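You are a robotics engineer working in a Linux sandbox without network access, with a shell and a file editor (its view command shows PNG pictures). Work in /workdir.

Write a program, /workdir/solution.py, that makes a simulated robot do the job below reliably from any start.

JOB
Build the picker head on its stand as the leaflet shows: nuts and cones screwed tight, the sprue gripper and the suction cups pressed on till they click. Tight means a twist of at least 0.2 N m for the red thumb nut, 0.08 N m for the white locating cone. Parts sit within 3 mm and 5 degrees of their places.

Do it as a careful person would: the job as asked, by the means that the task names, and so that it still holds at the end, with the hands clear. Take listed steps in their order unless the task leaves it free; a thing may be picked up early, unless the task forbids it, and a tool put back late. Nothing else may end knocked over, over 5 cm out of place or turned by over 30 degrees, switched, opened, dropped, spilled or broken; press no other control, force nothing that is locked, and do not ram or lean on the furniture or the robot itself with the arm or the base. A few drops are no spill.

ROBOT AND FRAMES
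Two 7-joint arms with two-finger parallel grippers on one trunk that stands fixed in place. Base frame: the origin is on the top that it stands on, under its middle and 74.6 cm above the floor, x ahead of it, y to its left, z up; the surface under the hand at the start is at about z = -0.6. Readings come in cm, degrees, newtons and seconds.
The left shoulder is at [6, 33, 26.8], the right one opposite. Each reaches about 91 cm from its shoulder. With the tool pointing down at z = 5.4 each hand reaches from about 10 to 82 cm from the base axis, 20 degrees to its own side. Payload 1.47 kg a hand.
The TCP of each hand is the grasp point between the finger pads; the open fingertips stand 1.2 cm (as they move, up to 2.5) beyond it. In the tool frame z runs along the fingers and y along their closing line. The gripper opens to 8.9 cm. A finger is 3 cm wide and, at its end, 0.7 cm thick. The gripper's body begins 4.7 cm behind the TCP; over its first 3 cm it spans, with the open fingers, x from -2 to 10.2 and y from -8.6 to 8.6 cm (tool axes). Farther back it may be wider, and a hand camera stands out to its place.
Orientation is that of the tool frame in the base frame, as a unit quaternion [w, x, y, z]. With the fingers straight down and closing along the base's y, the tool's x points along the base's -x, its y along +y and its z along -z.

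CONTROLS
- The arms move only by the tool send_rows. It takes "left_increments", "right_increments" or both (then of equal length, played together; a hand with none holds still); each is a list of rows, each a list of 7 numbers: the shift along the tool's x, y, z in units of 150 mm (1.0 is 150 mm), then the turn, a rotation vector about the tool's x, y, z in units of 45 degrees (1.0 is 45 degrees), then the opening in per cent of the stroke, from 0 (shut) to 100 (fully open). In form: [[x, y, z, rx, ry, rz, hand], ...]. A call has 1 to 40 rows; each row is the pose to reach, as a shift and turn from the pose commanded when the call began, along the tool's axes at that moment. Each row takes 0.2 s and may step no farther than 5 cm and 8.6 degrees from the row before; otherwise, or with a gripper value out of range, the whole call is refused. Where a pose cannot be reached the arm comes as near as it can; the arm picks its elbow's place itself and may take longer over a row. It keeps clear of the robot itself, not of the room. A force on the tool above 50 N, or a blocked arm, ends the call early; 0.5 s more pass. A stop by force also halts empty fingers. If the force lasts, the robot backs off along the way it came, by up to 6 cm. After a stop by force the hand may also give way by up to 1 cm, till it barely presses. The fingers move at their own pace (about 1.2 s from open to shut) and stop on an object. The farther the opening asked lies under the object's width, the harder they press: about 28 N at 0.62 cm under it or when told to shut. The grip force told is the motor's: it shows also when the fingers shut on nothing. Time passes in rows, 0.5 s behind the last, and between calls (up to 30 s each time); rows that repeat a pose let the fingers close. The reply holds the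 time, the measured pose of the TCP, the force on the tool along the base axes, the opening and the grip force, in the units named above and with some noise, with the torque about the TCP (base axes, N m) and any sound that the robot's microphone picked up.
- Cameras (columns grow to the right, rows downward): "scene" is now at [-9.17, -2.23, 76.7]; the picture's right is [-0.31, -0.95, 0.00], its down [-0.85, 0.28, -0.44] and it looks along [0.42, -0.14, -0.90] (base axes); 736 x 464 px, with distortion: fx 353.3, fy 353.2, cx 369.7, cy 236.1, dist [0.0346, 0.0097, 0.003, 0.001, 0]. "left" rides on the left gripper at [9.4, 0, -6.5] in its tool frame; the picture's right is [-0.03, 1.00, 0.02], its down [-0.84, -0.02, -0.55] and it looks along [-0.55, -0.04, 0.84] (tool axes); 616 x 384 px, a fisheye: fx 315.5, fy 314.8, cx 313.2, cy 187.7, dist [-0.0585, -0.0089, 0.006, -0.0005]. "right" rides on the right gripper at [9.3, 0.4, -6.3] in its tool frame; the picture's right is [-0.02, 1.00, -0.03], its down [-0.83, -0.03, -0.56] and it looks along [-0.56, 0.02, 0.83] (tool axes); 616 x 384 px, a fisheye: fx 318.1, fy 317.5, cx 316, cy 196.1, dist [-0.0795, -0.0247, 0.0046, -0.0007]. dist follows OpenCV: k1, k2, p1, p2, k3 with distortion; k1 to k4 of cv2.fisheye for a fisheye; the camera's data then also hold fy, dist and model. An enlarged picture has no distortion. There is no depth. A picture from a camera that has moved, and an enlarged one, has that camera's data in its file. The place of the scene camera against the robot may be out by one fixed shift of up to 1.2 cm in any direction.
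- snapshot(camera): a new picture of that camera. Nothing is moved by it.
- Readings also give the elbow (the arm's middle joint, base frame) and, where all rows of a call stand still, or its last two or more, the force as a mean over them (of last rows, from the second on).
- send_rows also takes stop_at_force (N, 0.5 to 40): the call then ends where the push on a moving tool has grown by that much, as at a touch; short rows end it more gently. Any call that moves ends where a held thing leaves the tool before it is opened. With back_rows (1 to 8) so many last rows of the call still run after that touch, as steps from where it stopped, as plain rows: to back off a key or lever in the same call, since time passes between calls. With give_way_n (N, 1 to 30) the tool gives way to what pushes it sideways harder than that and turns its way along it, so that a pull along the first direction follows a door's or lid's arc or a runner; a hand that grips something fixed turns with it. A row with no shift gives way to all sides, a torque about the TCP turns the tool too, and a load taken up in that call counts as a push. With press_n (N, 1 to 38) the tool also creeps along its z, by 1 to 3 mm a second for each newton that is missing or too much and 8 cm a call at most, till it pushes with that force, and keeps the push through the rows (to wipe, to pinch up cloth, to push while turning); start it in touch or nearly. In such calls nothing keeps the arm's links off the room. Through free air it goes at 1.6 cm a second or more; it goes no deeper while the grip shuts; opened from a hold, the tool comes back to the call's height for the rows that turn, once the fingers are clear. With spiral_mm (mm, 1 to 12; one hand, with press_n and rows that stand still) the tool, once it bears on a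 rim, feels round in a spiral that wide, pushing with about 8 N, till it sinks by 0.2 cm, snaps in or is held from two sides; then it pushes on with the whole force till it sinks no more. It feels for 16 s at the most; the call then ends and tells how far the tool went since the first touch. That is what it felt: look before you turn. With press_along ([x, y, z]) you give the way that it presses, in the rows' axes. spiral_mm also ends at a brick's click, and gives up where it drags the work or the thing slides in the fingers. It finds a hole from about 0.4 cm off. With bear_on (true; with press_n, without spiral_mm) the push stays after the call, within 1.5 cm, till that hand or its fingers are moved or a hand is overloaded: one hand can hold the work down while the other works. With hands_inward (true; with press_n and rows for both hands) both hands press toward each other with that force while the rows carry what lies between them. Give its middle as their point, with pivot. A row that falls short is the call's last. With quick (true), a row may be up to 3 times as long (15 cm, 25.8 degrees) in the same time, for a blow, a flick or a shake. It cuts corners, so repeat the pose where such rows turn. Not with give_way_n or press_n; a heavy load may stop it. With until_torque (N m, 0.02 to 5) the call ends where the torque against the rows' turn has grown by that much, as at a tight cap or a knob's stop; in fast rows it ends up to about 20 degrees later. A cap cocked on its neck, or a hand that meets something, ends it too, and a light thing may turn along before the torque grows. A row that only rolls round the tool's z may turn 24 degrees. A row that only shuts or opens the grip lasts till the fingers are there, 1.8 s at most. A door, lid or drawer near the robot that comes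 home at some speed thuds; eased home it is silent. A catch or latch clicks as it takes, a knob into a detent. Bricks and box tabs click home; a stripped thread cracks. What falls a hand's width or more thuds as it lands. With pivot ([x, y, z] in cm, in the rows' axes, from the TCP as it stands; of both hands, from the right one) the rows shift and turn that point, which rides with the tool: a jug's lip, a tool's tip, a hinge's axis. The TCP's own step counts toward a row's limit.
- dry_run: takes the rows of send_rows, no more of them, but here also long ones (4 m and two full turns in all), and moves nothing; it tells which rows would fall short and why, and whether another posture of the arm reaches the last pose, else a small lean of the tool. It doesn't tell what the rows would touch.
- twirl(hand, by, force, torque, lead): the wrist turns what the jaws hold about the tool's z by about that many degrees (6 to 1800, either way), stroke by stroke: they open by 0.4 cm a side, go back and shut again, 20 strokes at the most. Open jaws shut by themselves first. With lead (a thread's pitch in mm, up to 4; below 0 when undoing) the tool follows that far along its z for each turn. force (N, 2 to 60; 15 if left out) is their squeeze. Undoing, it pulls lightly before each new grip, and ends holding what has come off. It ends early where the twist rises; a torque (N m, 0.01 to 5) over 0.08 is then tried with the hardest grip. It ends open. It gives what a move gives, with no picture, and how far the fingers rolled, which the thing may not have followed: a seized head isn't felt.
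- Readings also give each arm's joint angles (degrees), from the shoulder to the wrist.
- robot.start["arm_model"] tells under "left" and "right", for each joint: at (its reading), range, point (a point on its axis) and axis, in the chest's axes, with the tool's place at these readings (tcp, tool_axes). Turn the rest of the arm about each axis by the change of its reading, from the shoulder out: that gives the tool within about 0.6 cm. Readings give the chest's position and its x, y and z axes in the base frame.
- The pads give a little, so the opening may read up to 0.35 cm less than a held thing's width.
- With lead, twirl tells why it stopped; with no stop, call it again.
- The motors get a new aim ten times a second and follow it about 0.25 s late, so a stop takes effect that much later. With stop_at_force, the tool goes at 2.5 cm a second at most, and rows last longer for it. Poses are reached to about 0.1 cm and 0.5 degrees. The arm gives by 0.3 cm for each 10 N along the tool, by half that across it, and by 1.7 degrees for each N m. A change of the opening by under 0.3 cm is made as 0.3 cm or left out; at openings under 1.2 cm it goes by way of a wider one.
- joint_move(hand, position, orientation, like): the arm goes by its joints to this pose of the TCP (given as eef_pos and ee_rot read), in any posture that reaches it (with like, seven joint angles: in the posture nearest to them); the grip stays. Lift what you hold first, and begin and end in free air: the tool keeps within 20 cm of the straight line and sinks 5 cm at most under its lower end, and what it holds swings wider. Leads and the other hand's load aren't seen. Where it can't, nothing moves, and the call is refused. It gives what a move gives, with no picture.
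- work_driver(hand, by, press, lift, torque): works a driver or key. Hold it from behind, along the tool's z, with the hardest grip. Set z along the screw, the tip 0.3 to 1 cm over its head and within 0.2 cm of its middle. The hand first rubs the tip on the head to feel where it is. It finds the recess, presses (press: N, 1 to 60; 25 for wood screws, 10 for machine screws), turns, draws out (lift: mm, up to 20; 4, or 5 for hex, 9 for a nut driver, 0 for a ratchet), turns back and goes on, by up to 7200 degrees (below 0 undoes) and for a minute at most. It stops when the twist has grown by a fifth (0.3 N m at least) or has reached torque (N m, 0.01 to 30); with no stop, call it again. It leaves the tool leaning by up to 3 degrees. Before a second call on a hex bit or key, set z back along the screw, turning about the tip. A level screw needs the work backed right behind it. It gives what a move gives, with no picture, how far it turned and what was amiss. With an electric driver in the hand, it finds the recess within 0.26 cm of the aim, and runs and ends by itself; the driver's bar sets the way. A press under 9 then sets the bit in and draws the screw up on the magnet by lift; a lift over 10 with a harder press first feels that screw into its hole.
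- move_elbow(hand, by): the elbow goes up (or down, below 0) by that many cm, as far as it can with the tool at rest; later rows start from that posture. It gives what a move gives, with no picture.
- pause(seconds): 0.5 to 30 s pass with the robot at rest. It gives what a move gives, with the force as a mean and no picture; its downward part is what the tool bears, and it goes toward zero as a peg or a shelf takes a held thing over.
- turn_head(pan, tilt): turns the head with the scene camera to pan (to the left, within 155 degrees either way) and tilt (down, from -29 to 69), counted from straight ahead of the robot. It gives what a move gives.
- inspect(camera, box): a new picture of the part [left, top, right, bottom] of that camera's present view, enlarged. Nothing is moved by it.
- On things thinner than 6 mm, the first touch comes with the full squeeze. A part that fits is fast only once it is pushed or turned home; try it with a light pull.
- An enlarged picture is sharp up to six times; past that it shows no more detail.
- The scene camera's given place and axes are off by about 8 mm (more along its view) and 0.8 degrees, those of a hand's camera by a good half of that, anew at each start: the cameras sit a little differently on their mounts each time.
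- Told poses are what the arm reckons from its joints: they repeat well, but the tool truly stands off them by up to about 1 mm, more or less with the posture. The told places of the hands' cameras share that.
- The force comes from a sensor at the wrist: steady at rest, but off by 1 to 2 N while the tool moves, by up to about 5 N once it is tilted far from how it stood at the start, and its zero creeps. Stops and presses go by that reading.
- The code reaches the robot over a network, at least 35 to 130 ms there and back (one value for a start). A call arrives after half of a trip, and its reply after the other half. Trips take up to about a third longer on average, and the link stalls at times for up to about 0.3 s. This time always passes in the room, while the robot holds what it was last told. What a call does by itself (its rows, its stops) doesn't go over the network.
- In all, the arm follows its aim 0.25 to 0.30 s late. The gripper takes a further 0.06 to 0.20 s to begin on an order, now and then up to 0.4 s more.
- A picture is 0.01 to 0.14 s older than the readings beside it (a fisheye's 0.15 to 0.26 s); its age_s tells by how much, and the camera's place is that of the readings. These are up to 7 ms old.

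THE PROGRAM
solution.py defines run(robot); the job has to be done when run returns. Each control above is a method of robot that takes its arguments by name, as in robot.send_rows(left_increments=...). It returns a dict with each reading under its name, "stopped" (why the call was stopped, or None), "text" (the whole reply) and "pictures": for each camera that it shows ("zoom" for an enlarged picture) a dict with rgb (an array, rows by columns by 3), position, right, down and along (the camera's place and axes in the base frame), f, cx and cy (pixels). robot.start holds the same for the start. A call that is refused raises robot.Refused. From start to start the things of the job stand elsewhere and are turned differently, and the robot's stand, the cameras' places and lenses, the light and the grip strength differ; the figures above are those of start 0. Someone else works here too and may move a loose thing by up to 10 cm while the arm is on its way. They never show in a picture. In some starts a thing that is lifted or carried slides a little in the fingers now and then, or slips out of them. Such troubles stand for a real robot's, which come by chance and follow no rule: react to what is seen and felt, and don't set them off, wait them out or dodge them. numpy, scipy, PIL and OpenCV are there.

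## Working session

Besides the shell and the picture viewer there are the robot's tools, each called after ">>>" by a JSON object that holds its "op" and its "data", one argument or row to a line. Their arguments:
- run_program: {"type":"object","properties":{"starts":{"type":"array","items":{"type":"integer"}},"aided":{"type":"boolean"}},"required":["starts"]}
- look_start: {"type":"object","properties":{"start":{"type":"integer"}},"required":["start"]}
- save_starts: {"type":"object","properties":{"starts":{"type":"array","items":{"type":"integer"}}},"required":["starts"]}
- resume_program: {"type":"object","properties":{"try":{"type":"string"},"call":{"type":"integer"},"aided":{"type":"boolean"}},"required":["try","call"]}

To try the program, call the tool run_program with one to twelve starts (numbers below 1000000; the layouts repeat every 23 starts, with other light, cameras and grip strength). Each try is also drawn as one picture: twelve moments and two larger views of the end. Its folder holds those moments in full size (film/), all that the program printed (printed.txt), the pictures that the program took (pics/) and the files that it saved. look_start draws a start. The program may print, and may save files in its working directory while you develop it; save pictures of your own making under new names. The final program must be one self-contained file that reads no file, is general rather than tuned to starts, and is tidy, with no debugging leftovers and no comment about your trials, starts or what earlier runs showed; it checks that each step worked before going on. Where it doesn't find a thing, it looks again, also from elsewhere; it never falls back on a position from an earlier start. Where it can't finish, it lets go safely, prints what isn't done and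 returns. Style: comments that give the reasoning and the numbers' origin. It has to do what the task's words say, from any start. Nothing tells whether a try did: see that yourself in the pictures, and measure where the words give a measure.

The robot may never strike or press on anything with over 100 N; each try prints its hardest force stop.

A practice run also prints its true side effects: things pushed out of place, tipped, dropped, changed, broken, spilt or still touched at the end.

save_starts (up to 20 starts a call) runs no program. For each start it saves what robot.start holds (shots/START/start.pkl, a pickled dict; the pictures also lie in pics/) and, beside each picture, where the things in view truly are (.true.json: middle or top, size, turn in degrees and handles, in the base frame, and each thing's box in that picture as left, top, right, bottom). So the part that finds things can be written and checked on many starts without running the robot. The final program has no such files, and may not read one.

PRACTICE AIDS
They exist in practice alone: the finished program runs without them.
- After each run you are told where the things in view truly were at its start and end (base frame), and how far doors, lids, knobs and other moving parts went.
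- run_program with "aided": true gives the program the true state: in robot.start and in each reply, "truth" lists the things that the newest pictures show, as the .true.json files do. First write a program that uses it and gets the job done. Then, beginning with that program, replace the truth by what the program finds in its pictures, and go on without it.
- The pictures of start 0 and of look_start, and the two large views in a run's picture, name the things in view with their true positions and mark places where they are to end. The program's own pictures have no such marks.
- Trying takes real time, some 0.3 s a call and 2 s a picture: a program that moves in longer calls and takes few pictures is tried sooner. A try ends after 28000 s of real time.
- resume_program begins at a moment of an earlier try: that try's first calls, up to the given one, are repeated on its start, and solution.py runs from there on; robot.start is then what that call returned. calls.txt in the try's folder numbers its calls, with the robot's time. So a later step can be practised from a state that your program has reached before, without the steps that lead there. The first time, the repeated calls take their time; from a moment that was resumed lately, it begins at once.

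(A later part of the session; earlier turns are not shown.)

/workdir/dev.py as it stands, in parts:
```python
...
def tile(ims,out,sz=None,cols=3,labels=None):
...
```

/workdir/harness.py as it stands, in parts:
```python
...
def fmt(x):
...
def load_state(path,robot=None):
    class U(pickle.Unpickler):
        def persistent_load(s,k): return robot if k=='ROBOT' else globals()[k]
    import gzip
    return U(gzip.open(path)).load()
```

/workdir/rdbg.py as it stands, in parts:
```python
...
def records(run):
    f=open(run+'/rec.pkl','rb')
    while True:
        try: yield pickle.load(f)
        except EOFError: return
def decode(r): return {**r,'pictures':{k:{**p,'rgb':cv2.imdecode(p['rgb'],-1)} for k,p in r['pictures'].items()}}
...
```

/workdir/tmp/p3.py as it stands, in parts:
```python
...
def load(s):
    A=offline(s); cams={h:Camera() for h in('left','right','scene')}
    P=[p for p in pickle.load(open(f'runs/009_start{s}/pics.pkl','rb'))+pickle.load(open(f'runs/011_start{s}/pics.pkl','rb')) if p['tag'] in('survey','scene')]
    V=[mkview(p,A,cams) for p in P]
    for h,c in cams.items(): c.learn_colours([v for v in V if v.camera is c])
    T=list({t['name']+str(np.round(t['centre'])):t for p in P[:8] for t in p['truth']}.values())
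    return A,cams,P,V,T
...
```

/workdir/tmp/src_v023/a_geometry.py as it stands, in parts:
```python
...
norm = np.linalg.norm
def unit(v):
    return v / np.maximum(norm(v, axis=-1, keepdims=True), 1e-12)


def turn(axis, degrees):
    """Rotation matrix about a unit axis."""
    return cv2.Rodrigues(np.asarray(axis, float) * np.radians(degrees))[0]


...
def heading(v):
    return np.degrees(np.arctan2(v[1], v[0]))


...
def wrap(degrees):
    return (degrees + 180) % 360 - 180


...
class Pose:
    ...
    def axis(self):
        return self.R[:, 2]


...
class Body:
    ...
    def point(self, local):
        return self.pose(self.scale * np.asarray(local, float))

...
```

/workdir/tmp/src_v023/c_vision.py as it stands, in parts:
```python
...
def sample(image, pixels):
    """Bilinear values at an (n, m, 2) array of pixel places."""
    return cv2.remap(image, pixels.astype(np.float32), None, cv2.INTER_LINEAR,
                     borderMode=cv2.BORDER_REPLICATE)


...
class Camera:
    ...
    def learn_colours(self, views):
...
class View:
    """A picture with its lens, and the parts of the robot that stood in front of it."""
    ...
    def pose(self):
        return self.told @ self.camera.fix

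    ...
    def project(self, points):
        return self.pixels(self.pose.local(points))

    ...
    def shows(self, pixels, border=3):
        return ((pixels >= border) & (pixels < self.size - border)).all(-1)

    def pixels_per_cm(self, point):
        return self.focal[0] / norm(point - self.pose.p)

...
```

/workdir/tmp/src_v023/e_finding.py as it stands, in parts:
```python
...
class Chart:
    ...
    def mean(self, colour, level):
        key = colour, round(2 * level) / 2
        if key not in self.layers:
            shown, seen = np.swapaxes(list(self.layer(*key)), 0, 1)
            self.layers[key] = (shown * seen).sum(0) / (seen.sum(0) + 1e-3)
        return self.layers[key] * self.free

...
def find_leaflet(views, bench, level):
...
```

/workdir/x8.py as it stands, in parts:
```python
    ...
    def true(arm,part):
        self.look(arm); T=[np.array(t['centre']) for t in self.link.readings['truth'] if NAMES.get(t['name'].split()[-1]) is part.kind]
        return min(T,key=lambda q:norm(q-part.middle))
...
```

```bash
cd /workdir && cat src/e_finding.py; cat rdbg.py; cat tmp/u5.py; cat harness.py main.py
```

```text
# ---------------------------------------------------------- finding things

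class Chart:
    """A grid over the bench on which pictures are laid, as if seen from straight above."""

    def __init__(self, views, low, high, cell, known=()):
        self.views, self.cell = views, cell
        self.places = lattice(*(np.arange(a, b, cell) for a, b in zip(low[:2], high[:2])), [0])[:, :, 0]
        self.masks = [view.uncovered(known) for view in views]
        self.free = np.ones(self.places.shape[:2], bool)      # not taken up by a known thing
        self.on_bench = self.free.copy()
        self.layers = {}

    def layer(self, colour, level):
        """For each view, how much each place shows of a colour and how well it is seen."""
        for view, mask in zip(self.views, self.masks):
            pixels = view.project(self.places + level * Z)
            steepness = unit(view.pose.p - self.places - level * Z)[..., 2]
            yield sample(view.colours[colour], pixels), sample(mask, pixels) * steepness ** 4

    def mean(self, colour, level):
        key = colour, round(2 * level) / 2
        if key not in self.layers:
            shown, seen = np.swapaxes(list(self.layer(*key)), 0, 1)
            self.layers[key] = (shown * seen).sum(0) / (seen.sum(0) + 1e-3)
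        return self.layers[key] * self.free

    def hidden(self, level, share=0.01):
        """The places at a level through which under this share of the pictures show the bench."""
        shown, seen = np.swapaxes(list(self.layer("bench", level)), 0, 1)
        seen = seen > 0.01
        return ((seen & (shown > 0.3)).sum(0) < share * seen.sum(0)) & self.free & self.on_bench

    def cross_out(self, body, margin):
        """Leave out the places that a body takes up, at any height."""
        near = norm((self.places - body.middle)[..., :2], axis=-1) < body.radius + margin
        heights = body.skin(max(body.radius / 8, 0.4))[:, 2]
        for z in np.linspace(heights.min(), heights.max(), 5):
            self.free[near] &= body.distance(self.places[near] + z * Z, margin + 0.1) > margin

    def match(self, body, image, level, yaws):
        """Where a layer best fills a body's section at a level and leaves its rim empty.
        The body is given at x = y = 0. Gives the merit, at most 1, and the body at that place."""
        steps = np.arange(0, body.radius + norm(body.middle[:2]) + 1.5, self.cell)
        patch = lattice(*[np.r_[-steps[:0:-1], steps]] * 2, [level])[:, :, 0]
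        gap = replace(body, shape=Shape(body.shape.solids[:1])).distance(patch, 9)
        inside, rim = gap < 0.05, (gap > 0.3) & (gap < 0.9 + body.radius / 12)
        kernel = (inside / inside.sum() - rim / rim.sum()).astype(np.float32)
        image, found = image.astype(np.float32), []
        for yaw in yaws:
            spin = cv2.getRotationMatrix2D((len(steps) - 1,) * 2, float(yaw), 1)
            merit = cv2.filter2D(image, -1, cv2.warpAffine(kernel, spin, kernel.shape),
                                 borderType=cv2.BORDER_CONSTANT) * self.on_bench
            found.append((merit.max(), yaw, merit.argmax()))
        merit, yaw, index = max(found)
        return merit, body.at(Pose(turn(Z, yaw), self.places.reshape(-1, 3)[index]) @ body.pose)


def find_bench(views):
    """The bench top as a thin slab whose x points to its far edge."""
    chart = Chart(views, (-60, -120), (110, 120), 1.0)
    shown = ndimage.binary_opening(chart.mean("bench", 0) > 0.8, iterations=2)
    labels, _ = ndimage.label(ndimage.binary_closing(shown, iterations=2))
    large = (labels > 0) & (np.bincount(labels.ravel())[labels] > 120)
    middle, (size_x, size_y), yaw = cv2.minAreaRect(chart.places[large][:, :2].astype(np.float32))
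    if size_x > size_y:
        size_x, size_y, yaw = size_y, size_x, yaw + 90
    return fixed(Box(size_x, size_y, -1, 0), pose=Pose(turn(Z, wrap(2 * yaw) / 2), (*middle, 0)))


def inset(bench, points):
    """How far inside the bench's outline points lie."""
    return (bench.shape.half - abs(bench.pose.local(points)))[..., :2].min(-1)


def bench_chart(views, bench, cell, known):
    corners = bench.skin(200)
    chart = Chart(views, corners.min(0) - 2, corners.max(0) + 2, cell, [*MAST, *ARM_PLUGS, *known])
    chart.on_bench = inset(bench, chart.places) > 1.5
    for foot in ARM_FEET:
        chart.free &= norm(chart.places - foot.pose.p, axis=-1) > 8
    return chart


def find_leaflet(views, bench, level):
    chart = bench_chart(views, bench, 1.0, [])
    merit, leaflet = chart.match(Body(LEAFLET_SHAPE, Pose(p=level * Z)), chart.hidden(level),
                                 level + 0.1, range(0, 180, 2))
    if merit < 0.35:
        return None
    guesses = [replace(leaflet.spun(yaw), scale=scale)
               for yaw in spaced(-4.5, 4.5, 1.5) for scale in spaced(0.92, 1.08, 0.02)]
    views = [view.only("bench") for view in views]
    leaflet = search_body(views, guesses, 4.5, 0.5)
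    return fit_body(views, leaflet, [1, 1, 0.01, 0.01, 0.01, 2], reach=0.8)[0]


def find_rack(chart, bench, scale, level, others):
    """The pale block that is wider than a rail. The walls are pale too, so the rim is left out."""
    rack = Body(RACK_SHAPE, Pose(p=level * Z), scale)
    pale = chart.mean("pale", rack.middle[2]) * (inset(bench, chart.places) > 7)
    merit, rack = chart.match(rack, pale, rack.middle[2], range(0, 180, 3))
    if merit < 0.6:
        return None
    near = best_views(chart.views, rack, others)
    rack = search_body(near, [rack.spun(yaw) for yaw in spaced(-3, 3, 1)], 0.8, 0.2)
    return fit_body(near, rack, [0.3, 0.3, 0.01, 0.01, 0.01, 2], reach=0.3)[0]


def find_stand(views, bench, known):
    """The stand's rough place: the one dark square of its size."""
    chart = bench_chart(views, bench, 0.5, [*ARM_FEET, *known])
    merit, stand = chart.match(Body(STAND, Pose(p=4 * Z)), chart.mean("dark", 3.5), 3.5, range(0, 90, 5))
    if merit < 0.25:
        return None
    guesses = [stand.spun(quarter + yaw) for quarter in (0, 90) for yaw in range(-15, 16, 3)]
    return search_body(views, guesses, 2, 0.4)


def sight_stand(view, stand, quarters):
    """The stand as one close picture shows it: its place, and its outline on the edges there."""
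    fits = []
    for quarter in quarters:
        guesses = [replace(stand.spun(quarter + yaw), scale=stand.scale * factor)
                   for yaw in spaced(-3, 3, 1.5) for factor in spaced(0.88, 1.12, 0.03)]
        body = search_body([view], guesses, 1.8, 0.2)
        fits.append(fit_body([view], body, [1, 1, 1, 1.5, 1.5, 2], reach=0.3))
    body, share = max(fits, key=lambda fit: fit[1])
    return (body, Outline(view, body, view.own_bodies).match(3)) if share > 0.35 else (stand, None)


def adjust_cameras(outlines, stand, cameras, top=None):
    """Fit the stand's place and size and the cameras' seats to all outlines at once. Each
    picture may have been taken 0.5 mm off its told place. `top` is the plate's felt height."""
    def unpack(x):
        pose = Pose(turn(Z, heading(stand.pose.R[:, 0]) + x[3]), start + x[:3])
        fixes = [Pose().nudged(step) for step in x[5:17].reshape(2, 6)]
        return Body(STAND, pose, 1 + x[4]), fixes, x[17:].reshape(-1, 3)

    def misses(x):
        body, fixes, slips = unpack(x)
        return np.concatenate([
            o.misses(body, (o.view.told @ fixes[cameras.index(o.view.camera)]).shifted(slip))
            for o, slip in zip(outlines, slips)])

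    start = np.array([*stand.pose.p[:2], stand.pose.p[2] if top is None else top])
    spread = np.r_[2, 2, 1 if top is None else 0.02, 3, 0.1, [0.5] * 12, [0.05] * 3 * len(outlines)]
    x, weights = np.zeros(len(spread)), np.concatenate([o.weights for o in outlines]) / 10
    for tolerance in (100, 30, 10, 3, 1.5, 1):
        x = robust_fit(misses, weights * tolerance ** 2, x, spread, tolerance)
    stand, fixes, _ = unpack(x)
    for camera, fix in zip(cameras, fixes):
        camera.fix = fix
    return stand


def resting_parts(kind, scale, level):
    """A part in each of its resting poses, with its grip point over x = y = 0."""
    for R in kind.rests:
        part = Part(kind.shape, Pose(R), scale, kind)
        yield part.shifted(-part.grip_point).resting_on(level)


def match_part(chart, part):
    yaws = [0] if part.spins_freely else range(0, 180, 3) if part.kind is RAIL else range(0, 360, 10)
    level = part.grip_point[2]
    return chart.match(part, chart.mean(part.kind.colour, level), level, yaws)


def fit_resting(views, part, span, others):
    """A resting part's exact place and the share of its outline seen, from a rough place. A part
    that lies gets a second fit, turned end for end."""
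    step = max(0.1, 1.2 / max(view.pixels_per_cm(part.middle) for view in views))
    swing = np.degrees(0.7 / part.radius)
    yaws = [0] if part.spins_freely else spaced(-swing, swing, swing / 3)
    fits = []
    for end in (0, 180) if 45 < part.lean < 135 and part.kind is not RAIL else (0,):
        body = search_body(views, [part.swung(end + yaw) for yaw in yaws], span, step, others)
        spread = [0.3, 0.3, 0.02, 0.05, 0.05, 0.01 if part.spins_freely else 4]
        fits.append(fit_body(views, body, spread, others, reach=2 * step))
    return fits


def fit_held(view, part, tool_axes):
    """A held part's exact place. It can only have slid along the pads and swung about their
    closing line; each wider swing is believed only if it explains the picture clearly better."""
    seen = search_body([view], [part], 0.2, 0.04, axes=tool_axes.T[:2])
    seen, best = fit_body([view], seen, [0.1, 0.05, 0.04, 0.5, 1, 0.5], (), tool_axes, 0.1)
    part = seen if best > 0.6 else part
    for most, enough in ((4, 0.88), (24, 0.8), (100, 0.5)):
        if best > enough:
            break
        guesses = [part.at(part.pose.turned(turn(tool_axes[:, 1], swing), part.grip_point))
                   for swing in spaced(-most, most, 8 / part.radius)]
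        slid = search_body([view], guesses, 0.9, 0.08, axes=tool_axes.T[::2])
        slid, share = fit_body([view], slid, [0.4, 0.1, 0.4, 0.5, 6, 0.5], (), tool_axes)
        if share > max(best + 0.12, 0.5 + most / 500):
            seen = slid
        best = max(best, share)
    return seen


def best_views(views, body, others, count=3):
    """The views that show the most of a body, and from nearest."""
    def worth(view):
        points = body.skin(1.5)
        seen = view.shows(view.project(points)) & in_sight(points, view.pose.p, others)
        return seen.mean() * view.pixels_per_cm(body.middle) * sample(
            view.unhidden, view.project(points)[None]).mean()

    return sorted(views, key=worth)[-count:]


def pick_out(chart, kind, scale, level, others):
    """How sure the most likely part of a kind on a chart is, by colour and edges, and that part."""
    matches = [match_part(chart, part) for part in resting_parts(kind, scale, level)]
    best, found = max(merit for merit, _ in matches), [(0, None)]
    for rest, (merit, part) in enumerate(matches):
        if merit > max(0.7 * best, 0.15):
            fits = fit_resting(best_views(chart.views, part, others), part, 0.8, others)
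            # Where the pictures leave it open, a part more likely lies in its steadiest way.
            found += [(merit / 2 + share - 0.1 * (rest > 0), fitted) for fitted, share in fits]
    return max(found, key=lambda pair: pair[0])


class Haze:
    """How well pictures agree on a part's colour at each point in space. It serves to find a
    dropped part, which may lie on or against anything."""

    def __init__(self, views, kind, known):
        self.views, self.kind, self.known = views, kind, known
        hiding = [body for body in known if body.shape not in (STAND, STAND_FOOT, ARM_FOOT)]
        alike = [body for body in hiding if getattr(body, "kind", kind).colour == kind.colour]
        # A pixel that a known thing covers speaks neither for the part nor against it.
        self.images = [np.maximum(view.colours[kind.colour] * view.uncovered(alike),
                                  0.35 * (1 - view.uncovered(hiding))) for view in views]

    def __call__(self, points):
        return np.mean([sample(image, view.project(points))
                        for view, image in zip(self.views, self.images)], 0)

    def peaks(self, low, high):
        """The places in a box where the colour is densest, the best first."""
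        points = lattice(*(np.arange(a, b, 0.5) for a, b in zip(low, high)))
        haze = ndimage.gaussian_filter([self(plane) for plane in points], 1.3)
        tops = (haze == ndimage.maximum_filter(haze, 11)) & (haze > 0.4)
        return list(points[tops][np.argsort(-haze[tops])])

    def part_at(self, place, scale):
        """The part at a peak, or None. Many random attitudes each creep to where they fill the
        colour best; the edges then choose among them."""
        shape, random, count = self.kind.shape, np.random.default_rng(0), 300
        skin = scale * (shape.solids[0].skin(0.9) - shape.middle)
        turns = Rotation.random(count, random).as_matrix()
        places, merits = np.tile(place, (count, 1)), np.zeros(count)
        for size in np.geomspace(1.5, 0.1, 120):
            twists = random.normal(0, size / norm(shape.half), (count, 3))
            new_turns = Rotation.from_rotvec(twists).as_matrix() @ turns
            new_places = places + random.normal(0, size / 2, (count, 3))
            merit = self(skin @ new_turns.transpose(0, 2, 1) + new_places[:, None]).mean(1)
            k = merit > merits
            turns[k], places[k], merits[k] = new_turns[k], new_places[k], merit[k]
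        guesses = [Part(shape, Pose(turns[k], places[k]) @ Pose(p=-scale * shape.middle), scale,
                        self.kind) for k in np.argsort(-merits)[:120]]
        found = [search_body(self.views, guesses[k::8], 0.45, 0.15, self.known, (X, Y, Z))
                 for k in range(8)]
        for reach in (0.4, 0.25):
            part, share = max((fit_body(self.views, part, [0.5] * 3 + [20] * 3, self.known, reach=reach)
                               for part in found), key=lambda fit: fit[1])
            found = [part, part.swung(180, part.pose.R[:, 0])]
        # A fit that hides behind something has few edges left to be wrong about.
        skin = part.point(shape.solids[0].skin(0.5))
        in_view = np.mean([in_sight(skin, view.pose.p, self.known) for view in self.views])
        return part if share > 0.5 and in_view > 0.3 and self(skin[None]).mean() > 0.55 else None


class Clutter:
    """Whatever else stands on the bench: the space that few pictures see through."""

    def __init__(self, chart, level, parts):
        footprint = ndimage.binary_opening(chart.hidden(level, 0.4), np.ones((2, 2)))
        heights = np.cumprod([chart.hidden(level + z, 0.2) for z in range(1, 10)], 0).sum(0)
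        heights = ndimage.maximum_filter(heights * footprint, 5)
        # What is 9 cm high may have a top too thin to show, like an aerial.
        self.heights = footprint * np.where(heights < 9, heights + 2, TALLEST_THING - 7)
        self.places = chart.places + (level + 1) * Z
        self.corner = chart.places[0, 0] + level * Z - 12
        self.middle, self.radius, self.field = self.corner, np.inf, None
        self.leave_out(parts)

    def leave_out(self, parts):
        """Round a part, only what is clearly taller than it counts."""
        for part in parts:
            self.heights[(part.distance(self.places, 3) < 2.2) & (self.heights < 10)] = 0
        filled = self.heights[..., None] > np.arange(TALLEST_THING)
        self.field = ndimage.distance_transform_edt(~np.pad(filled, 12)).astype(np.float32) - 0.5

    def distance(self, points, within):
        cells = np.moveaxis(points - self.corner, -1, 0)
        return np.minimum(ndimage.map_coordinates(self.field, cells, order=1, cval=within), within)
"""exec this: real (unmocked) code + st, records, decode, zoom, wide_views, readings, why, fmt"""
__name__='__main__'
import sys,os,glob,copy; ARGS=sys.argv[1:]; sys.argv[1:]=[]
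os.environ['OMP_NUM_THREADS']=os.environ['OPENBLAS_NUM_THREADS']='1'
exec(open('/workdir/dev.py').read()); os.makedirs('/workdir/tmp/mock/98',exist_ok=True); os.chdir('/workdir/tmp/mock/98')
exec(compile(open('/workdir/harness.py').read(),'/workdir/harness.py','exec')); os.chdir('/workdir')
exec(open('/workdir/dbg.py').read())
def records(run):
    f=open(run+'/rec.pkl','rb')
    while True:
        try: yield pickle.load(f)
        except EOFError: return
def decode(r): return {**r,'pictures':{k:{**p,'rgb':cv2.imdecode(p['rgb'],-1)} for k,p in r['pictures'].items()}}
def zooms(j,run,Ns):
    n=-1;rd={};out=[];keep=j.link.readings
    for c,a,r in records('/workdir/runs/'+run):
        if isinstance(r,str): continue
        n+=1; rd={**rd,**r}
        if n in Ns and c in('inspect','snapshot'):
            j.link.readings=rd; v=j.view(list(decode(r)['pictures'].values())[0],j.arms[a['camera']=='right'].camera); v.truth=r.get('truth'); v.n=n; v.rd={k:x for k,x in rd.items() if k!='pictures'}; out.append(v)
        if n>=max(Ns): break
    j.link.readings=keep; return out
def first_fill(run): return int([l for l in open(f'/workdir/runs/{run}/log.txt') if l.startswith('=== FILL')][0].split()[-1])
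NAMES={'rail':RAIL,'nut':NUT,'cone':CONE,'gripper':SPRUE,'stem':STEM,'cup':CUP}
_st=st
def st(run,name):
    j=_st(run,name)
    for a in j.arms: a.camera.bench=[*a.camera.bench,-1.05][:3]
    j.room.doubted=getattr(j.room,'doubted',[]); return j
exec(open('/workdir/mdbg.py').read())
def records(run):
    f=open(run+'/rec.pkl','rb')
    while True:
        try: yield pickle.load(f)
        except EOFError: return
ims=[]
for spec in ARGS:
    run,ns=spec.split(':'); ns=[int(x) for x in ns.split(',')]; n=-1; last=None
    for c,a,r in records('runs/'+run):
        if isinstance(r,str): continue
        n+=1
        if c in('inspect','snapshot'): last=(n,list(r['pictures'].values())[0])
        if n in ns:
            im=cv2.imdecode(last[1]['rgb'],-1)[...,::-1]; im=cv2.resize(im,(400*im.shape[1]//im.shape[0],400),interpolation=cv2.INTER_AREA); cv2.putText(im,str(last[0]),(5,20),0,.6,(0,0,255)); ims.append(im)
cv2.imwrite('tmp/u5.png',np.hstack(ims))
import pickle,time,traceback,sys,functools,os
OUT=os.getcwd()
LOG=open('log.txt','w'); REC=open('rec.pkl','wb'); DEPTH=[0]; NCALL=[0]; CPU=[time.process_time()]
np.set_printoptions(precision=2,suppress=True,linewidth=200)
def say(*a): print(' '*DEPTH[0]+' '.join(map(str,a)),file=LOG,flush=True)
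def fmt(x):
    if isinstance(x,Part): return f'{x.kind.name.split()[-1]}@{fmt(x.middle)}/{x.lean:.0f}'
    if isinstance(x,Body): return f'body@{fmt(x.pose.p)}y{heading(x.pose.R[:,0]):.1f}k{x.scale:.3f}'
    if isinstance(x,Reach): return f'{x.arm.name[0].upper()}{fmt(x.pose)}o{x.opening:.1f}c{x.cost:.1f}'
    if isinstance(x,Pose): return f'{fmt(x.p)}y{wrap(heading(x.R[:,1])-90):.0f}p{np.degrees(np.arcsin(np.clip(x.R[2,0],-1,1))):.0f}'
    if isinstance(x,Grip): return f'G({x.yaw:.0f},{x.pitch:.0f},{x.aside})'
    if isinstance(x,Arm): return x.name[0].upper()
    if isinstance(x,View): return 'view'
    if isinstance(x,Kind): return x.name
    if isinstance(x,np.ndarray): return '['+' '.join(f'{v:.2f}' if len(x)<7 else f'{v:.0f}' for v in x.ravel()[:9])+']'
    if isinstance(x,(list,tuple)): return '('+' '.join(map(fmt,x[:16]))+')' if not (x and isinstance(x[0],View)) else f'{len(x)}views'
    if isinstance(x,(float,np.floating)): return f'{x:.2f}'
    return str(x)[:60]
def record(control,a,r): pickle.dump((control,a,{**r,'pictures':{k:{**p,'rgb':cv2.imencode('.png',np.asarray(p['rgb'],np.uint8),[cv2.IMWRITE_PNG_COMPRESSION,1])[1]} for k,p in r.get('pictures',{}).items()}}),REC); REC.flush()
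_call=Link.__call__
def _logged(self,control,**a):
    cpu=time.process_time()-CPU[0]
    h=a.get('hand') or a.get('camera') or ('left' if 'left_increments' in a else 'right' if 'right_increments' in a else '')
    opt={k:v for k,v in a.items() if k not in('hand','camera','left_increments','right_increments','position','orientation','like')}
    try: r=_call(self,control,**a)
    except Trouble as e:
        pickle.dump((control,a,str(e)),REC); REC.flush(); say('. REFUSED',control,h,a.get('position'),str(e)[:200]); CPU[0]=time.process_time(); raise
    NCALL[0]+=1
    record(control,a,r)
    t=[l for l in r['text'].split('\n') if not l.startswith(('left_','right_','chest','head','time','stopped','stops so','left joints','right joints','every row'))]
    line=[f'. {NCALL[0]}',r.get('time',''),f'cpu{cpu:.0f}' if cpu>1.5 else '',control.replace('send_rows','rows'),h[:1].upper(),len(a.get(h+'_increments',[])) or '',opt or '']
    if control in('send_rows','joint_move','twirl'): line+=[fmt(np.array(r[h+'_eef_pos'])),'F',r[h+'_contact_force'],'w',r[h+'_gripper_width'],r[h+'_grasp_force']]
    if control in('joint_move','twirl'): line+=[fmt(np.array(r[h+'_joint angles']))]
    if control=='joint_move' and abs(np.array(r[h+'_joint angles'])-a['like']).max()>5: line+=['UNLIKE',fmt(np.array(a['like']))]
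    if r['stopped']: line+=['STOP:',r['stopped'].split('; the commanded')[0]]
    if control not in('snapshot','inspect'): line+=[t or '']
    if control!='pause' or t or cpu>1.5: say(*[x for x in line if x!=''])
    CPU[0]=time.process_time()
    return r
Link.__call__=_logged
def trace(cls,*names,enter=True,nargs=9):
    for name in names:
        f=getattr(cls,name,None) if cls else globals().get(name)
        if f is None: continue
        def make(f,name):
            @functools.wraps(f)
            def g(*a,**k):
                args=' '.join(fmt(x) for x in a[bool(cls):][:nargs] if not callable(x) or isinstance(x,Pose))
                if enter: say('>',name,args)
                DEPTH[0]+=1
                try: r=f(*a,**k)
                except Trouble as e:
                    DEPTH[0]-=1
                    if not getattr(e,'said',0):
                        say('!',name,'TROUBLE',e); e.said=1
                        if 'JOB' in globals() and not os.path.exists(f'{OUT}/t{NCALL[0]}.gz'): JOB.args=a[1:]; dump_state(JOB,f'{OUT}/t{NCALL[0]}.gz')
                    raise
                DEPTH[0]-=1
                if r is not None or not enter: say('<',name,'' if enter else args,'=',fmt(r))
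                return r
            return g
        if cls: setattr(cls,name,make(f,name))
        else: globals()[name]=make(f,name)
def _named(): return {k:v for k,v in globals().items() if isinstance(v,(Kind,Shape)) and k.isupper() or isinstance(v,type) and v.__module__==Pose.__module__}
def dump_state(job,path):
    N={id(v):k for k,v in _named().items()}; N[id(job.link.robot)]='ROBOT'
    class P(pickle.Pickler):
        def persistent_id(s,o): return N.get(id(o))
    import gzip
    with gzip.open(path,'wb',1) as f: P(f).dump(job)
def load_state(path,robot=None):
    class U(pickle.Unpickler):
        def persistent_load(s,k): return robot if k=='ROBOT' else globals()[k]
    import gzip
    return U(gzip.open(path)).load()
trace(Hands,'look_along_bench','survey','approach','go_to_any',nargs=1)
trace(Job,'calibrate','feel_plate','update_map','locate','pick','measure_load','put_down','move_aside','clear_the_stand','insert','screw_tight','press_home','inspect_seat','make_ready','recover','seek_near','nudge')
trace(Planner,'direct','moving','nudging',enter=False)
trace(Planner,'route',enter=False,nargs=1)
trace(None,'find_stand','find_leaflet','find_bench','adjust_cameras',enter=False,nargs=0)
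_fit=fit_body; FITS=open('fits.pkl','wb')
def fit_body(views,body,*a,**k):
    r=_fit(views,body,*a,**k); who=sys._getframe(1).f_code.co_name
    if len(views)==1: v=views[0]; pickle.dump(dict(n=NCALL[0],who=who,kind=getattr(body,'kind',None) and body.kind.name,R=r[0].pose.R,p=r[0].pose.p,k=r[0].scale,share=r[1],cam=(v.camera.fix.R,v.camera.fix.p,v.camera.white,v.camera.bench),stand=JOB.room.stand and (JOB.room.stand.pose.R,JOB.room.stand.pose.p),level=JOB.room.level),FITS); FITS.flush()
    if len(views)==1: say('~',who,fmt(r[0]),'moved',fmt(r[0].middle-body.middle),fmt(turn_vector(r[0].pose.R@body.pose.R.T)),'share',fmt(r[1]))
    return r
_map=Room.map_parts
def _m(self,*a): r=_map(self,*a); say('MAP',fmt(self.loose),'rack',fmt(self.rack),'level',fmt(self.level),'unsure',fmt(r)); return r
Room.map_parts=_m
_fill=Job.fill
def _f(self,seat,*a):
    say('=== FILL',len(self.room.built),fmt(seat),'call',NCALL[0]); dump_state(self,f'{OUT}/f{len(self.room.built)}.gz'); return _fill(self,seat,*a)
Job.fill=_f
class Enough(BaseException): pass
_recover=Job.recover; TROUBLES=[]; MAXT=16
def _r(self,t):
    TROUBLES.append(t)
    if len(TROUBLES)>MAXT: raise Enough
    return _recover(self,t)
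Job.recover=_r
_init=Job.__init__
def _i(self,robot): globals()['JOB']=self; _init(self,robot)
Job.__init__=_i
_run=run
def run(robot):
    record('start',{},robot.start)
    try: _run(robot)
    except Enough: print('too many troubles')
    except Exception: say(traceback.format_exc()); print('EXC',traceback.format_exc()[-700:])
```

```bash
cd /workdir && ls runs | tr '\n' ' '; ls shots | tr '\n' ' '; ls tmp/prep_* | tr '\n' ' '; df -h . | tail -1; cat dev.py | head -60
```

```text
001_start0 003_start0 004_start0 005_start0 006_start0 007_start0 008_start0 009_start0 009_start10 009_start11 009_start2 009_start4 009_start5 009_start6 009_start9 011_start0 011_start10 011_start11 011_start2 011_start4 011_start5 011_start6 011_start9 012_start0 013_start0 014_start0 015_start0 015_start2 015_start4 015_start6 016_start0 016_start2 016_start4 016_start6 017_start0 017_start1 017_start3 017_start5 017_start6 017_start7 017_start8 017_start9 018_start0 018_start1 018_start10 018_start3 018_start5 018_start7 019_start10 019_start11 019_start2 019_start26 019_start30 019_start4 019_start48 019_start52 020_start2 020_start26 021_start23 021_start25 021_start27 021_start28 021_start29 021_start31 021_start32 021_start33 022_start23 022_start24 022_start25 022_start29 022_start3 022_start31 022_start34 022_start7 023_start23 023_start25 023_start27 023_start28 023_start31 023_start32 023_start34 023_start7 0 1 10 11 2 23 24 25 26 27 28 29 3 30 31 32 33 34 4 48 49 5 52 56 6 7 71 72 75 8 9 94 tmp/prep_017_start0.gz tmp/prep_017_start1.gz tmp/prep_017_start3.gz tmp/prep_017_start5.gz tmp/prep_017_start6.gz tmp/prep_017_start7.gz tmp/prep_017_start8.gz tmp/prep_017_start9.gz tmp/prep_019_start10.gz tmp/prep_019_start11.gz tmp/prep_019_start2.gz tmp/prep_019_start26.gz tmp/prep_019_start30.gz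 tmp/prep_019_start4.gz tmp/prep_019_start48.gz tmp/prep_019_start52.gz tmp/prep_021_start23.gz tmp/prep_021_start25.gz tmp/prep_021_start27.gz tmp/prep_021_start28.gz tmp/prep_021_start29.gz tmp/prep_021_start31.gz tmp/prep_021_start32.gz tmp/prep_021_start33.gz tmp/prep_022_start23.gz tmp/prep_022_start24.gz tmp/prep_022_start25.gz tmp/prep_022_start29.gz tmp/prep_022_start3.gz tmp/prep_022_start31.gz tmp/prep_022_start34.gz tmp/prep_022_start7.gz /dev/vda        252G   14G   68G  18% /
import glob,pickle,json,sys,time
for f in sorted(glob.glob('/workdir/src/*.py')): exec(compile(open(f).read(),f,'exec'))
def draw(view,bodies,others=(),match=None,im=None):
    im=view.rgb[:,:,::-1].copy() if im is None else im
    for b in bodies:
        o=Outline(view,b,[x for x in [*bodies,*others] if x is not b])
        good=np.ones(len(o.pixels),bool)
        if match and len(good): o.match(match); good=(o.weights>0)&(abs(o.offsets)<1.5)
        for u,g in zip(o.pixels,good): cv2.circle(im,tuple(np.round(u*8).astype(int)),8,(0,255,0) if g else (255,0,255),-1,cv2.LINE_AA,3)
    return im
def tile(ims,out,sz=None,cols=3,labels=None):
    H=max(i.shape[0] for i in ims);W=max(i.shape[1] for i in ims);o=[]
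    for k,im in enumerate(ims):
        c=np.zeros((H,W,3),np.uint8); c[:im.shape[0],:im.shape[1]]=im
        if sz: c=cv2.resize(c,(sz,sz*H//W),interpolation=cv2.INTER_AREA)
        if labels is not None: cv2.putText(c,str(labels[k]),(5,16),0,.5,(0,255,255),1,cv2.LINE_AA)
        o.append(c)
    while len(o)%cols: o.append(o[0]*0)
    cv2.imwrite(out,np.vstack([np.hstack(o[i:i+cols]) for i in range(0,len(o),cols)]))
def tri(views,px):
    A=np.zeros((3,3));b=np.zeros(3)
    for v,u in zip(views,px):
        d=v.rays(np.array(u,float));M=np.eye(3)-np.outer(d,d);A+=M;b+=M@v.pose.p
    return np.linalg.solve(A,b)
np.set_printoptions(precision=3,suppress=True,linewidth=160)
def offline(start):
    class Rb: pass
    Rb.start=pickle.load(open(f'/workdir/shots/{start}/start.pkl','rb'))
    link=Link(Rb); return dict(left=Arm(link,'left'),right=Arm(link,'right'))
def mkview(p,A,cams):
    own=[Body(finger_shape(p['w']),Pose(*p['tool']))] if 'tool' in p else []
    B=[]
    for h,a in A.items():
        q=np.array(p['joints'][h]); g=a.balls(q); B+=g[:2]
        if h!=p['cam']: B+=g[2:]; T=a.forward(q)[0]; own+=[Body(PALM,T),Body(finger_shape(8.9),T)]
    return View(p['pic'],cams[p['cam']],own,np.vstack(B))
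```

```bash
cd /workdir && cat > tmp/w1.py <<'E'
exec(open('/workdir/rdbg.py').read())
ims=[];labs=[];seen=set()
for f in sorted(glob.glob('tmp/prep_*.gz')):
    run=f[9:-3]; s=run.split('start')[1]
    if s in seen: continue
    seen.add(s)
    j=load_state(f); L=j.room.leaflet
    V=list(j.V)
    n=0
    for c,a,r in records('runs/'+run):
        if isinstance(r,str): continue
        n+=1
        if c=='snapshot' and a['camera']=='scene': V.append(View(decode(r)['pictures']['scene'],j.head))
        if n>12: break
    faces=[L.point(fc) for fc in L.shape.solids[0].faces]
    fc=min(faces,key=lambda q:norm(q.mean(0)[:2]))
    a,b,c,d=fc
    if np.cross(b-a,d-a)@(-a)<0: a,b,c,d=b,a,d,c
    u=np.linspace(0,1,420)[None,:,None];w=np.linspace(0,1,280)[:,None,None]
    P=d+(c-d)*u+(a-d)*w
    nrm=unit(np.cross(b-a,d-a))
    def worth(v):
        px=v.project(P[::20,::20]); 
        return (v.shows(px).mean())**3*v.pixels_per_cm(fc.mean(0))*max(unit(v.pose.p-fc.mean(0))@nrm,0)**.5*(sample(v.unhidden,px).mean()**3 if len(v.own_balls) else 0.8)
    v=max(V,key=worth)
    ims.append(cv2.remap(v.rgb,v.project(P).astype(np.float32),None,cv2.INTER_CUBIC)[...,::-1].copy()); labs.append(s)
print(labs)
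tile(ims[:12],'tmp/w1a.png',cols=4,labels=labs[:12]); tile(ims[12:],'tmp/w1b.png',cols=4,labels=labs[12:])
E
python3 tmp/w1.py
```

```text
['0', '1', '3', '5', '6', '7', '8', '9', '10', '11', '2', '26', '30', '4', '48', '52', '23', '25', '27', '28', '29', '31', '32', '33', '24', '34']
```

View /workdir/tmp/w1a.png

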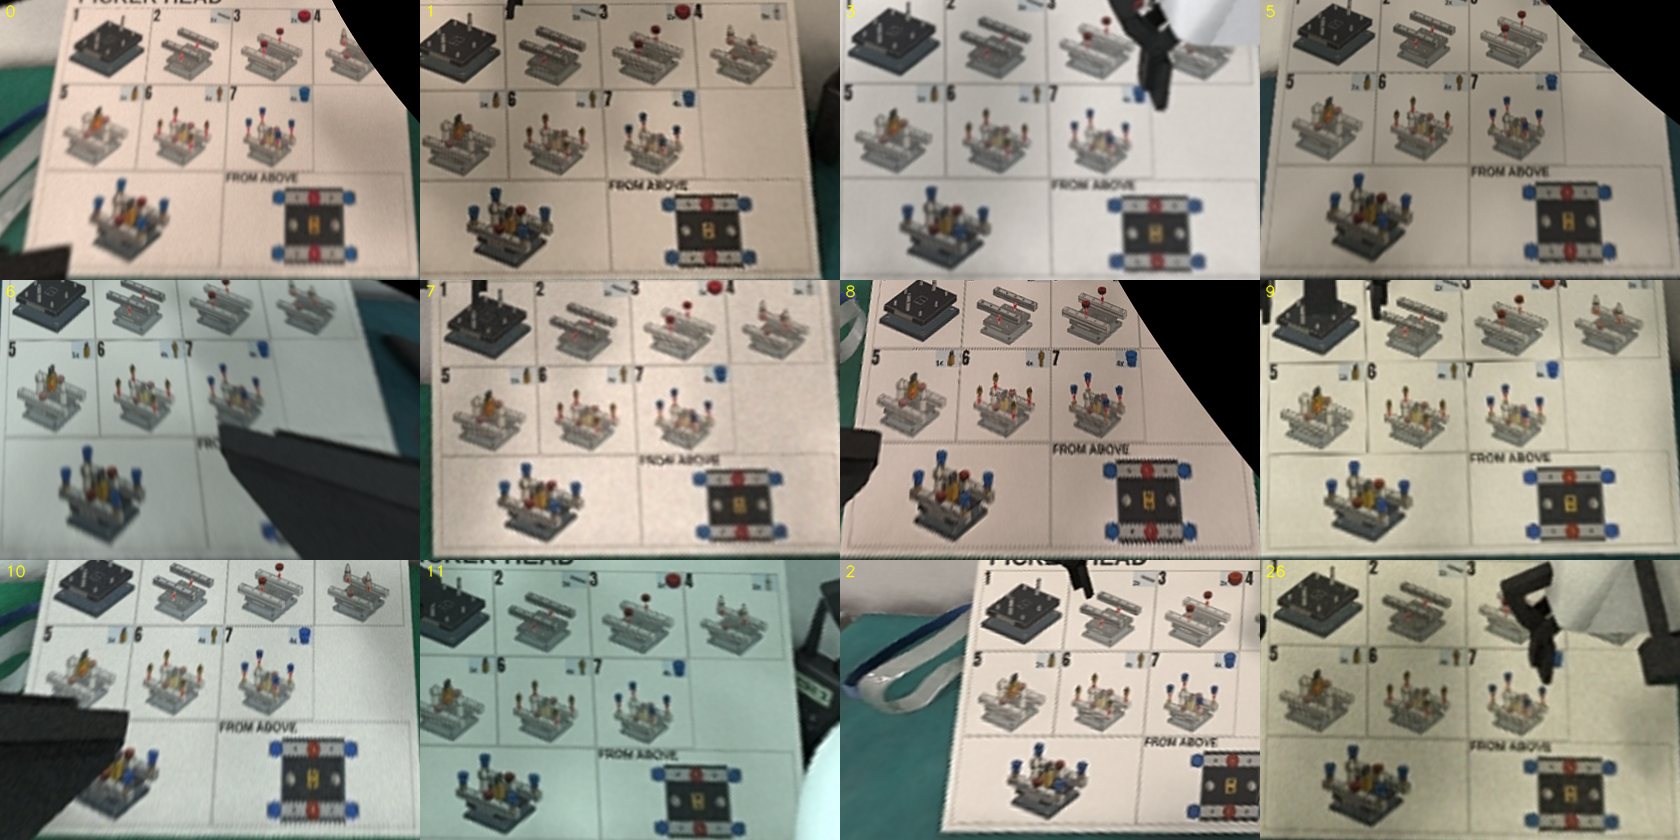

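View /workdir/tmp/w1b.png

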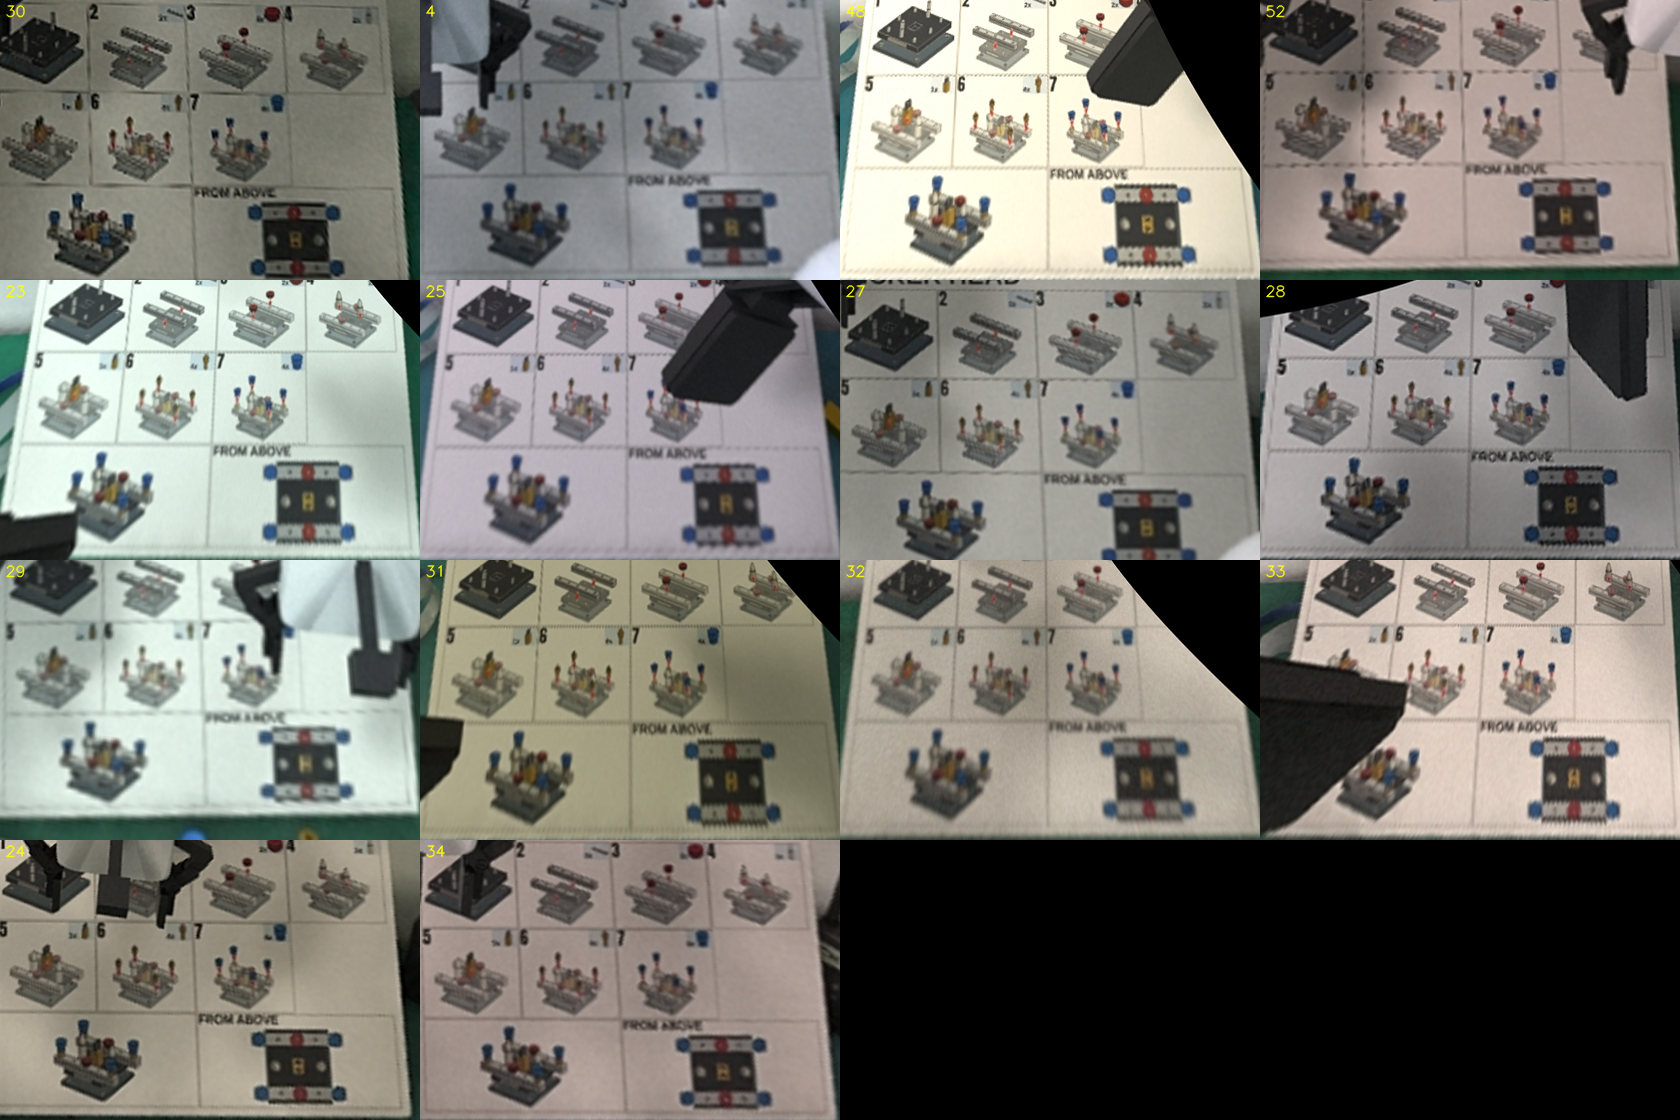

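```bash
cd /workdir; python3 - <<'E'
import json,glob
for s in (0,2,5,29,34):
    for f in glob.glob(f'shots/{s}/pics/*.true.json'):
        d=json.load(open(f))
        d=d if isinstance(d,list) else d.get('things',d)
        for t in (d if isinstance(d,list) else d.values()):
            if 'leaf' in str(t).lower(): print(s,f[-20:],t)
E
cat > tmp/w2.py <<'E'
exec(open('/workdir/rdbg.py').read())
for f in sorted(glob.glob('tmp/prep_*.gz')):
    run=f[9:-3]
    j=load_state(f); old=j.room.leaflet
    L=find_leaflet(list(j.V),j.room.bench,j.room.level)
    T=None;n=0
    for c,a,r in records('runs/'+run):
        if isinstance(r,str): continue
        n+=1
        for t in r.get('truth') or []:
            if 'leaf' in t.get('name',''): T=t
        if n>60 or T: break
    print(run,fmt(old),fmt(L),{k:v for k,v in T.items() if k not in('box','name')} if T else None,flush=True)
E
timeout 550 python3 tmp/w2.py
```

```text
0 /000_scene.true.json {'name': 'leaflet', 'centre': [58.9, -7.8, 13.4], 'size': [44.5, 20.4, 28.1], 'yaw': -96.0, 'tilt': 0, 'foot_top_z': [-0.6, 27.4], 'box': [180, 15, 400, 185]}
0 /000_right.true.json {'name': 'leaflet', 'centre': [58.9, -7.8, 13.4], 'size': [44.5, 20.4, 28.1], 'yaw': -96.0, 'tilt': 0, 'foot_top_z': [-0.6, 27.4], 'box': [444, 241, 606, 405]}
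0 s/000_left.true.json {'name': 'leaflet', 'centre': [58.9, -7.8, 13.4], 'size': [44.5, 20.4, 28.1], 'yaw': -96.0, 'tilt': 0, 'foot_top_z': [-0.6, 27.4], 'box': [79, 87, 462, 341]}
2 /000_scene.true.json {'name': 'leaflet', 'centre': [53.6, 0.2, 13.1], 'size': [43.5, 20.0, 27.5], 'yaw': -131.0, 'tilt': 0, 'foot_top_z': [-0.6, 26.9], 'box': [370, 15, 555, 230]}
2 /000_right.true.json {'name': 'leaflet', 'centre': [53.6, 0.2, 13.1], 'size': [43.5, 20.0, 27.5], 'yaw': -131.0, 'tilt': 0, 'foot_top_z': [-0.6, 26.9], 'box': [72, -1, 442, 369]}
2 s/000_left.true.json {'name': 'leaflet', 'centre': [53.6, 0.2, 13.1], 'size': [43.5, 20.0, 27.5], 'yaw': -131.0, 'tilt': 0, 'foot_top_z': [-0.6, 26.9], 'box': [5, 51, 207, 399]}
5 /000_scene.true.json {'name': 'leaflet', 'centre': [59.1, -17.3, 12.8], 'size': [42.2, 19.3, 26.6], 'yaw': -99.0, 'tilt': 0, 'foot_top_z': [-0.6, 26.1], 'box': [276, 47, 435, 187]}
5 /000_right.true.json {'name': 'leaflet', 'centre': [59.1, -17.3, 12.8], 'size': [42.2, 19.3, 26.6], 'yaw': -99.0, 'tilt': 0, 'foot_top_z': [-0.6, 26.1], 'box': [431, 268, 604, 460]}
5 s/000_left.true.json {'name': 'leaflet', 'centre': [59.1, -17.3, 12.8], 'size': [42.2, 19.3, 26.6], 'yaw': -99.0, 'tilt': 0, 'foot_top_z': [-0.6, 26.1], 'box': [18, 162, 383, 421]}
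29 /000_scene.true.json {'name': 'leaflet', 'centre': [53.7, -1.4, 13.8], 'size': [45.0, 20.7, 28.5], 'yaw': -81.0, 'tilt': 0, 'foot_top_z': [-0.4, 28.0], 'box': [241, 19, 434, 175]}
29 /000_right.true.json {'name': 'leaflet', 'centre': [53.7, -1.4, 13.8], 'size': [45.0, 20.7, 28.5], 'yaw': -81.0, 'tilt': 0, 'foot_top_z': [-0.4, 28.0], 'box': [211, 129, 605, 416]}
29 s/000_left.true.json {'name': 'leaflet', 'centre': [53.7, -1.4, 13.8], 'size': [45.0, 20.7, 28.5], 'yaw': -81.0, 'tilt': 0, 'foot_top_z': [-0.4, 28.0], 'box': [38, 97, 324, 411]}Traceback (most recent call last):
  File "/workdir/tmp/w2.py", line 5, in <module>
    L=find_leaflet(list(j.V),j.room.bench,j.room.level)
  File "/workdir/src/e_finding.py", line 87, in find_leaflet
    merit, leaflet = chart.match(Body(LEAFLET_SHAPE, Pose(p=level * Z)), chart.hidden(level),
                                                                         ~~~~~~~~~~~~^^^^^^^
  File "/workdir/src/e_finding.py", line 30, in hidden
    shown, seen = np.swapaxes(list(self.layer("bench", level)), 0, 1)
                              ~~~~^^^^^^^^^^^^^^^^^^^^^^^^^^^^
  File "/workdir/src/e_finding.py", line 19, in layer
    yield sample(view.colours[colour], pixels), sample(mask, pixels) * steepness ** 4
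                 ^^^^^^^^^^^^
    val = self.func(instance)
  File "/workdir/src/c_vision.py", line 130, in colours
    bench_red, bench_blue, bench_light = self.camera.bench
    ^^^^^^^^^^^^^^^^^^^^^^^^^^^^^^^^^^
ValueError: not enough values to unpack (expected 3, got 2)
```

```bash
cd /workdir && cat > tmp/w2.py <<'E'
exec(open('/workdir/rdbg.py').read())
for f in sorted(glob.glob('tmp/prep_*.gz'))[int(ARGS[0])::2]:
    run=f[9:-3]; s=run.split('start')[1]
    j=load_state(f); old=j.room.leaflet
    for a in j.arms: a.camera.learn_colours([v for v in j.V if v.camera is a.camera][:4])
    L=find_leaflet(list(j.V),j.room.bench,j.room.level)
    L0=find_leaflet([v for v in j.V if v.pose.p[2]>43 and v.pose.axis[2]<-.98],j.room.bench,0)
    d=json.load(open(f'shots/{s}/pics/000_scene.true.json')); d=d if isinstance(d,list) else d['things']
    T=[t for t in d if t['name']=='leaflet'][0]
    def err(L):
        if not L: return None
        return f"{fmt((L.middle-T['centre'])@turn(Z,T['yaw']))} yaw {wrap(2*(heading(L.pose.R[:,0])-T['yaw']))/2:.1f} w {L.scale*43.5-T['size'][0]:.1f}"
    print(run,'old',err(old),'| first',err(L0),'| now',err(L),flush=True)
E
(timeout 550 python3 tmp/w2.py 0 > tmp/w2a.txt 2>&1 & timeout 550 python3 tmp/w2.py 1 > tmp/w2b.txt 2>&1; wait; cat tmp/w2a.txt tmp/w2b.txt)
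```

```text
017_start0 old [-1.17 0.60 0.81] yaw 0.0 w 2.5 | first [-0.06 1.28 0.96] yaw 5.9 w 0.9 | now [-1.10 0.52 0.81] yaw 0.0 w 2.5
Traceback (most recent call last):
  File "/workdir/tmp/w2.py", line 9, in <module>
    T=[t for t in d if t['name']=='leaflet'][0]
      ~~~~~~~~~~~~~~~~~~~~~~~~~~~~~~~~~~~~~~^^^
IndexError: list index out of range
017_start1 old [0.34 0.02 -0.12] yaw -0.6 w -0.4 | first [0.37 -0.23 0.52] yaw -0.2 w -0.4 | now [0.41 -0.06 -0.12] yaw -0.6 w -0.4
017_start5 old [0.02 -0.00 -0.22] yaw -0.1 w -0.6 | first [-0.38 -0.50 0.09] yaw -0.4 w -1.4 | now [0.08 -0.09 -0.22] yaw -0.1 w -0.6
017_start7 old [0.32 0.00 -0.22] yaw -0.3 w -0.6 | first [0.21 0.03 0.47] yaw 4.0 w -0.6 | now [0.43 -0.27 -0.46] yaw -0.4 w -1.4
017_start9 old [-0.12 -0.16 -0.31] yaw 0.2 w -0.9 | first [0.19 0.14 1.01] yaw 0.2 w 1.4 | now [0.32 -0.24 -0.31] yaw 0.2 w -0.9
Traceback (most recent call last):
  File "/workdir/tmp/w2.py", line 9, in <module>
    T=[t for t in d if t['name']=='leaflet'][0]
      ~~~~~~~~~~~~~~~~~~~~~~~~~~~~~~~~~~~~~~^^^
IndexError: list index out of range
```

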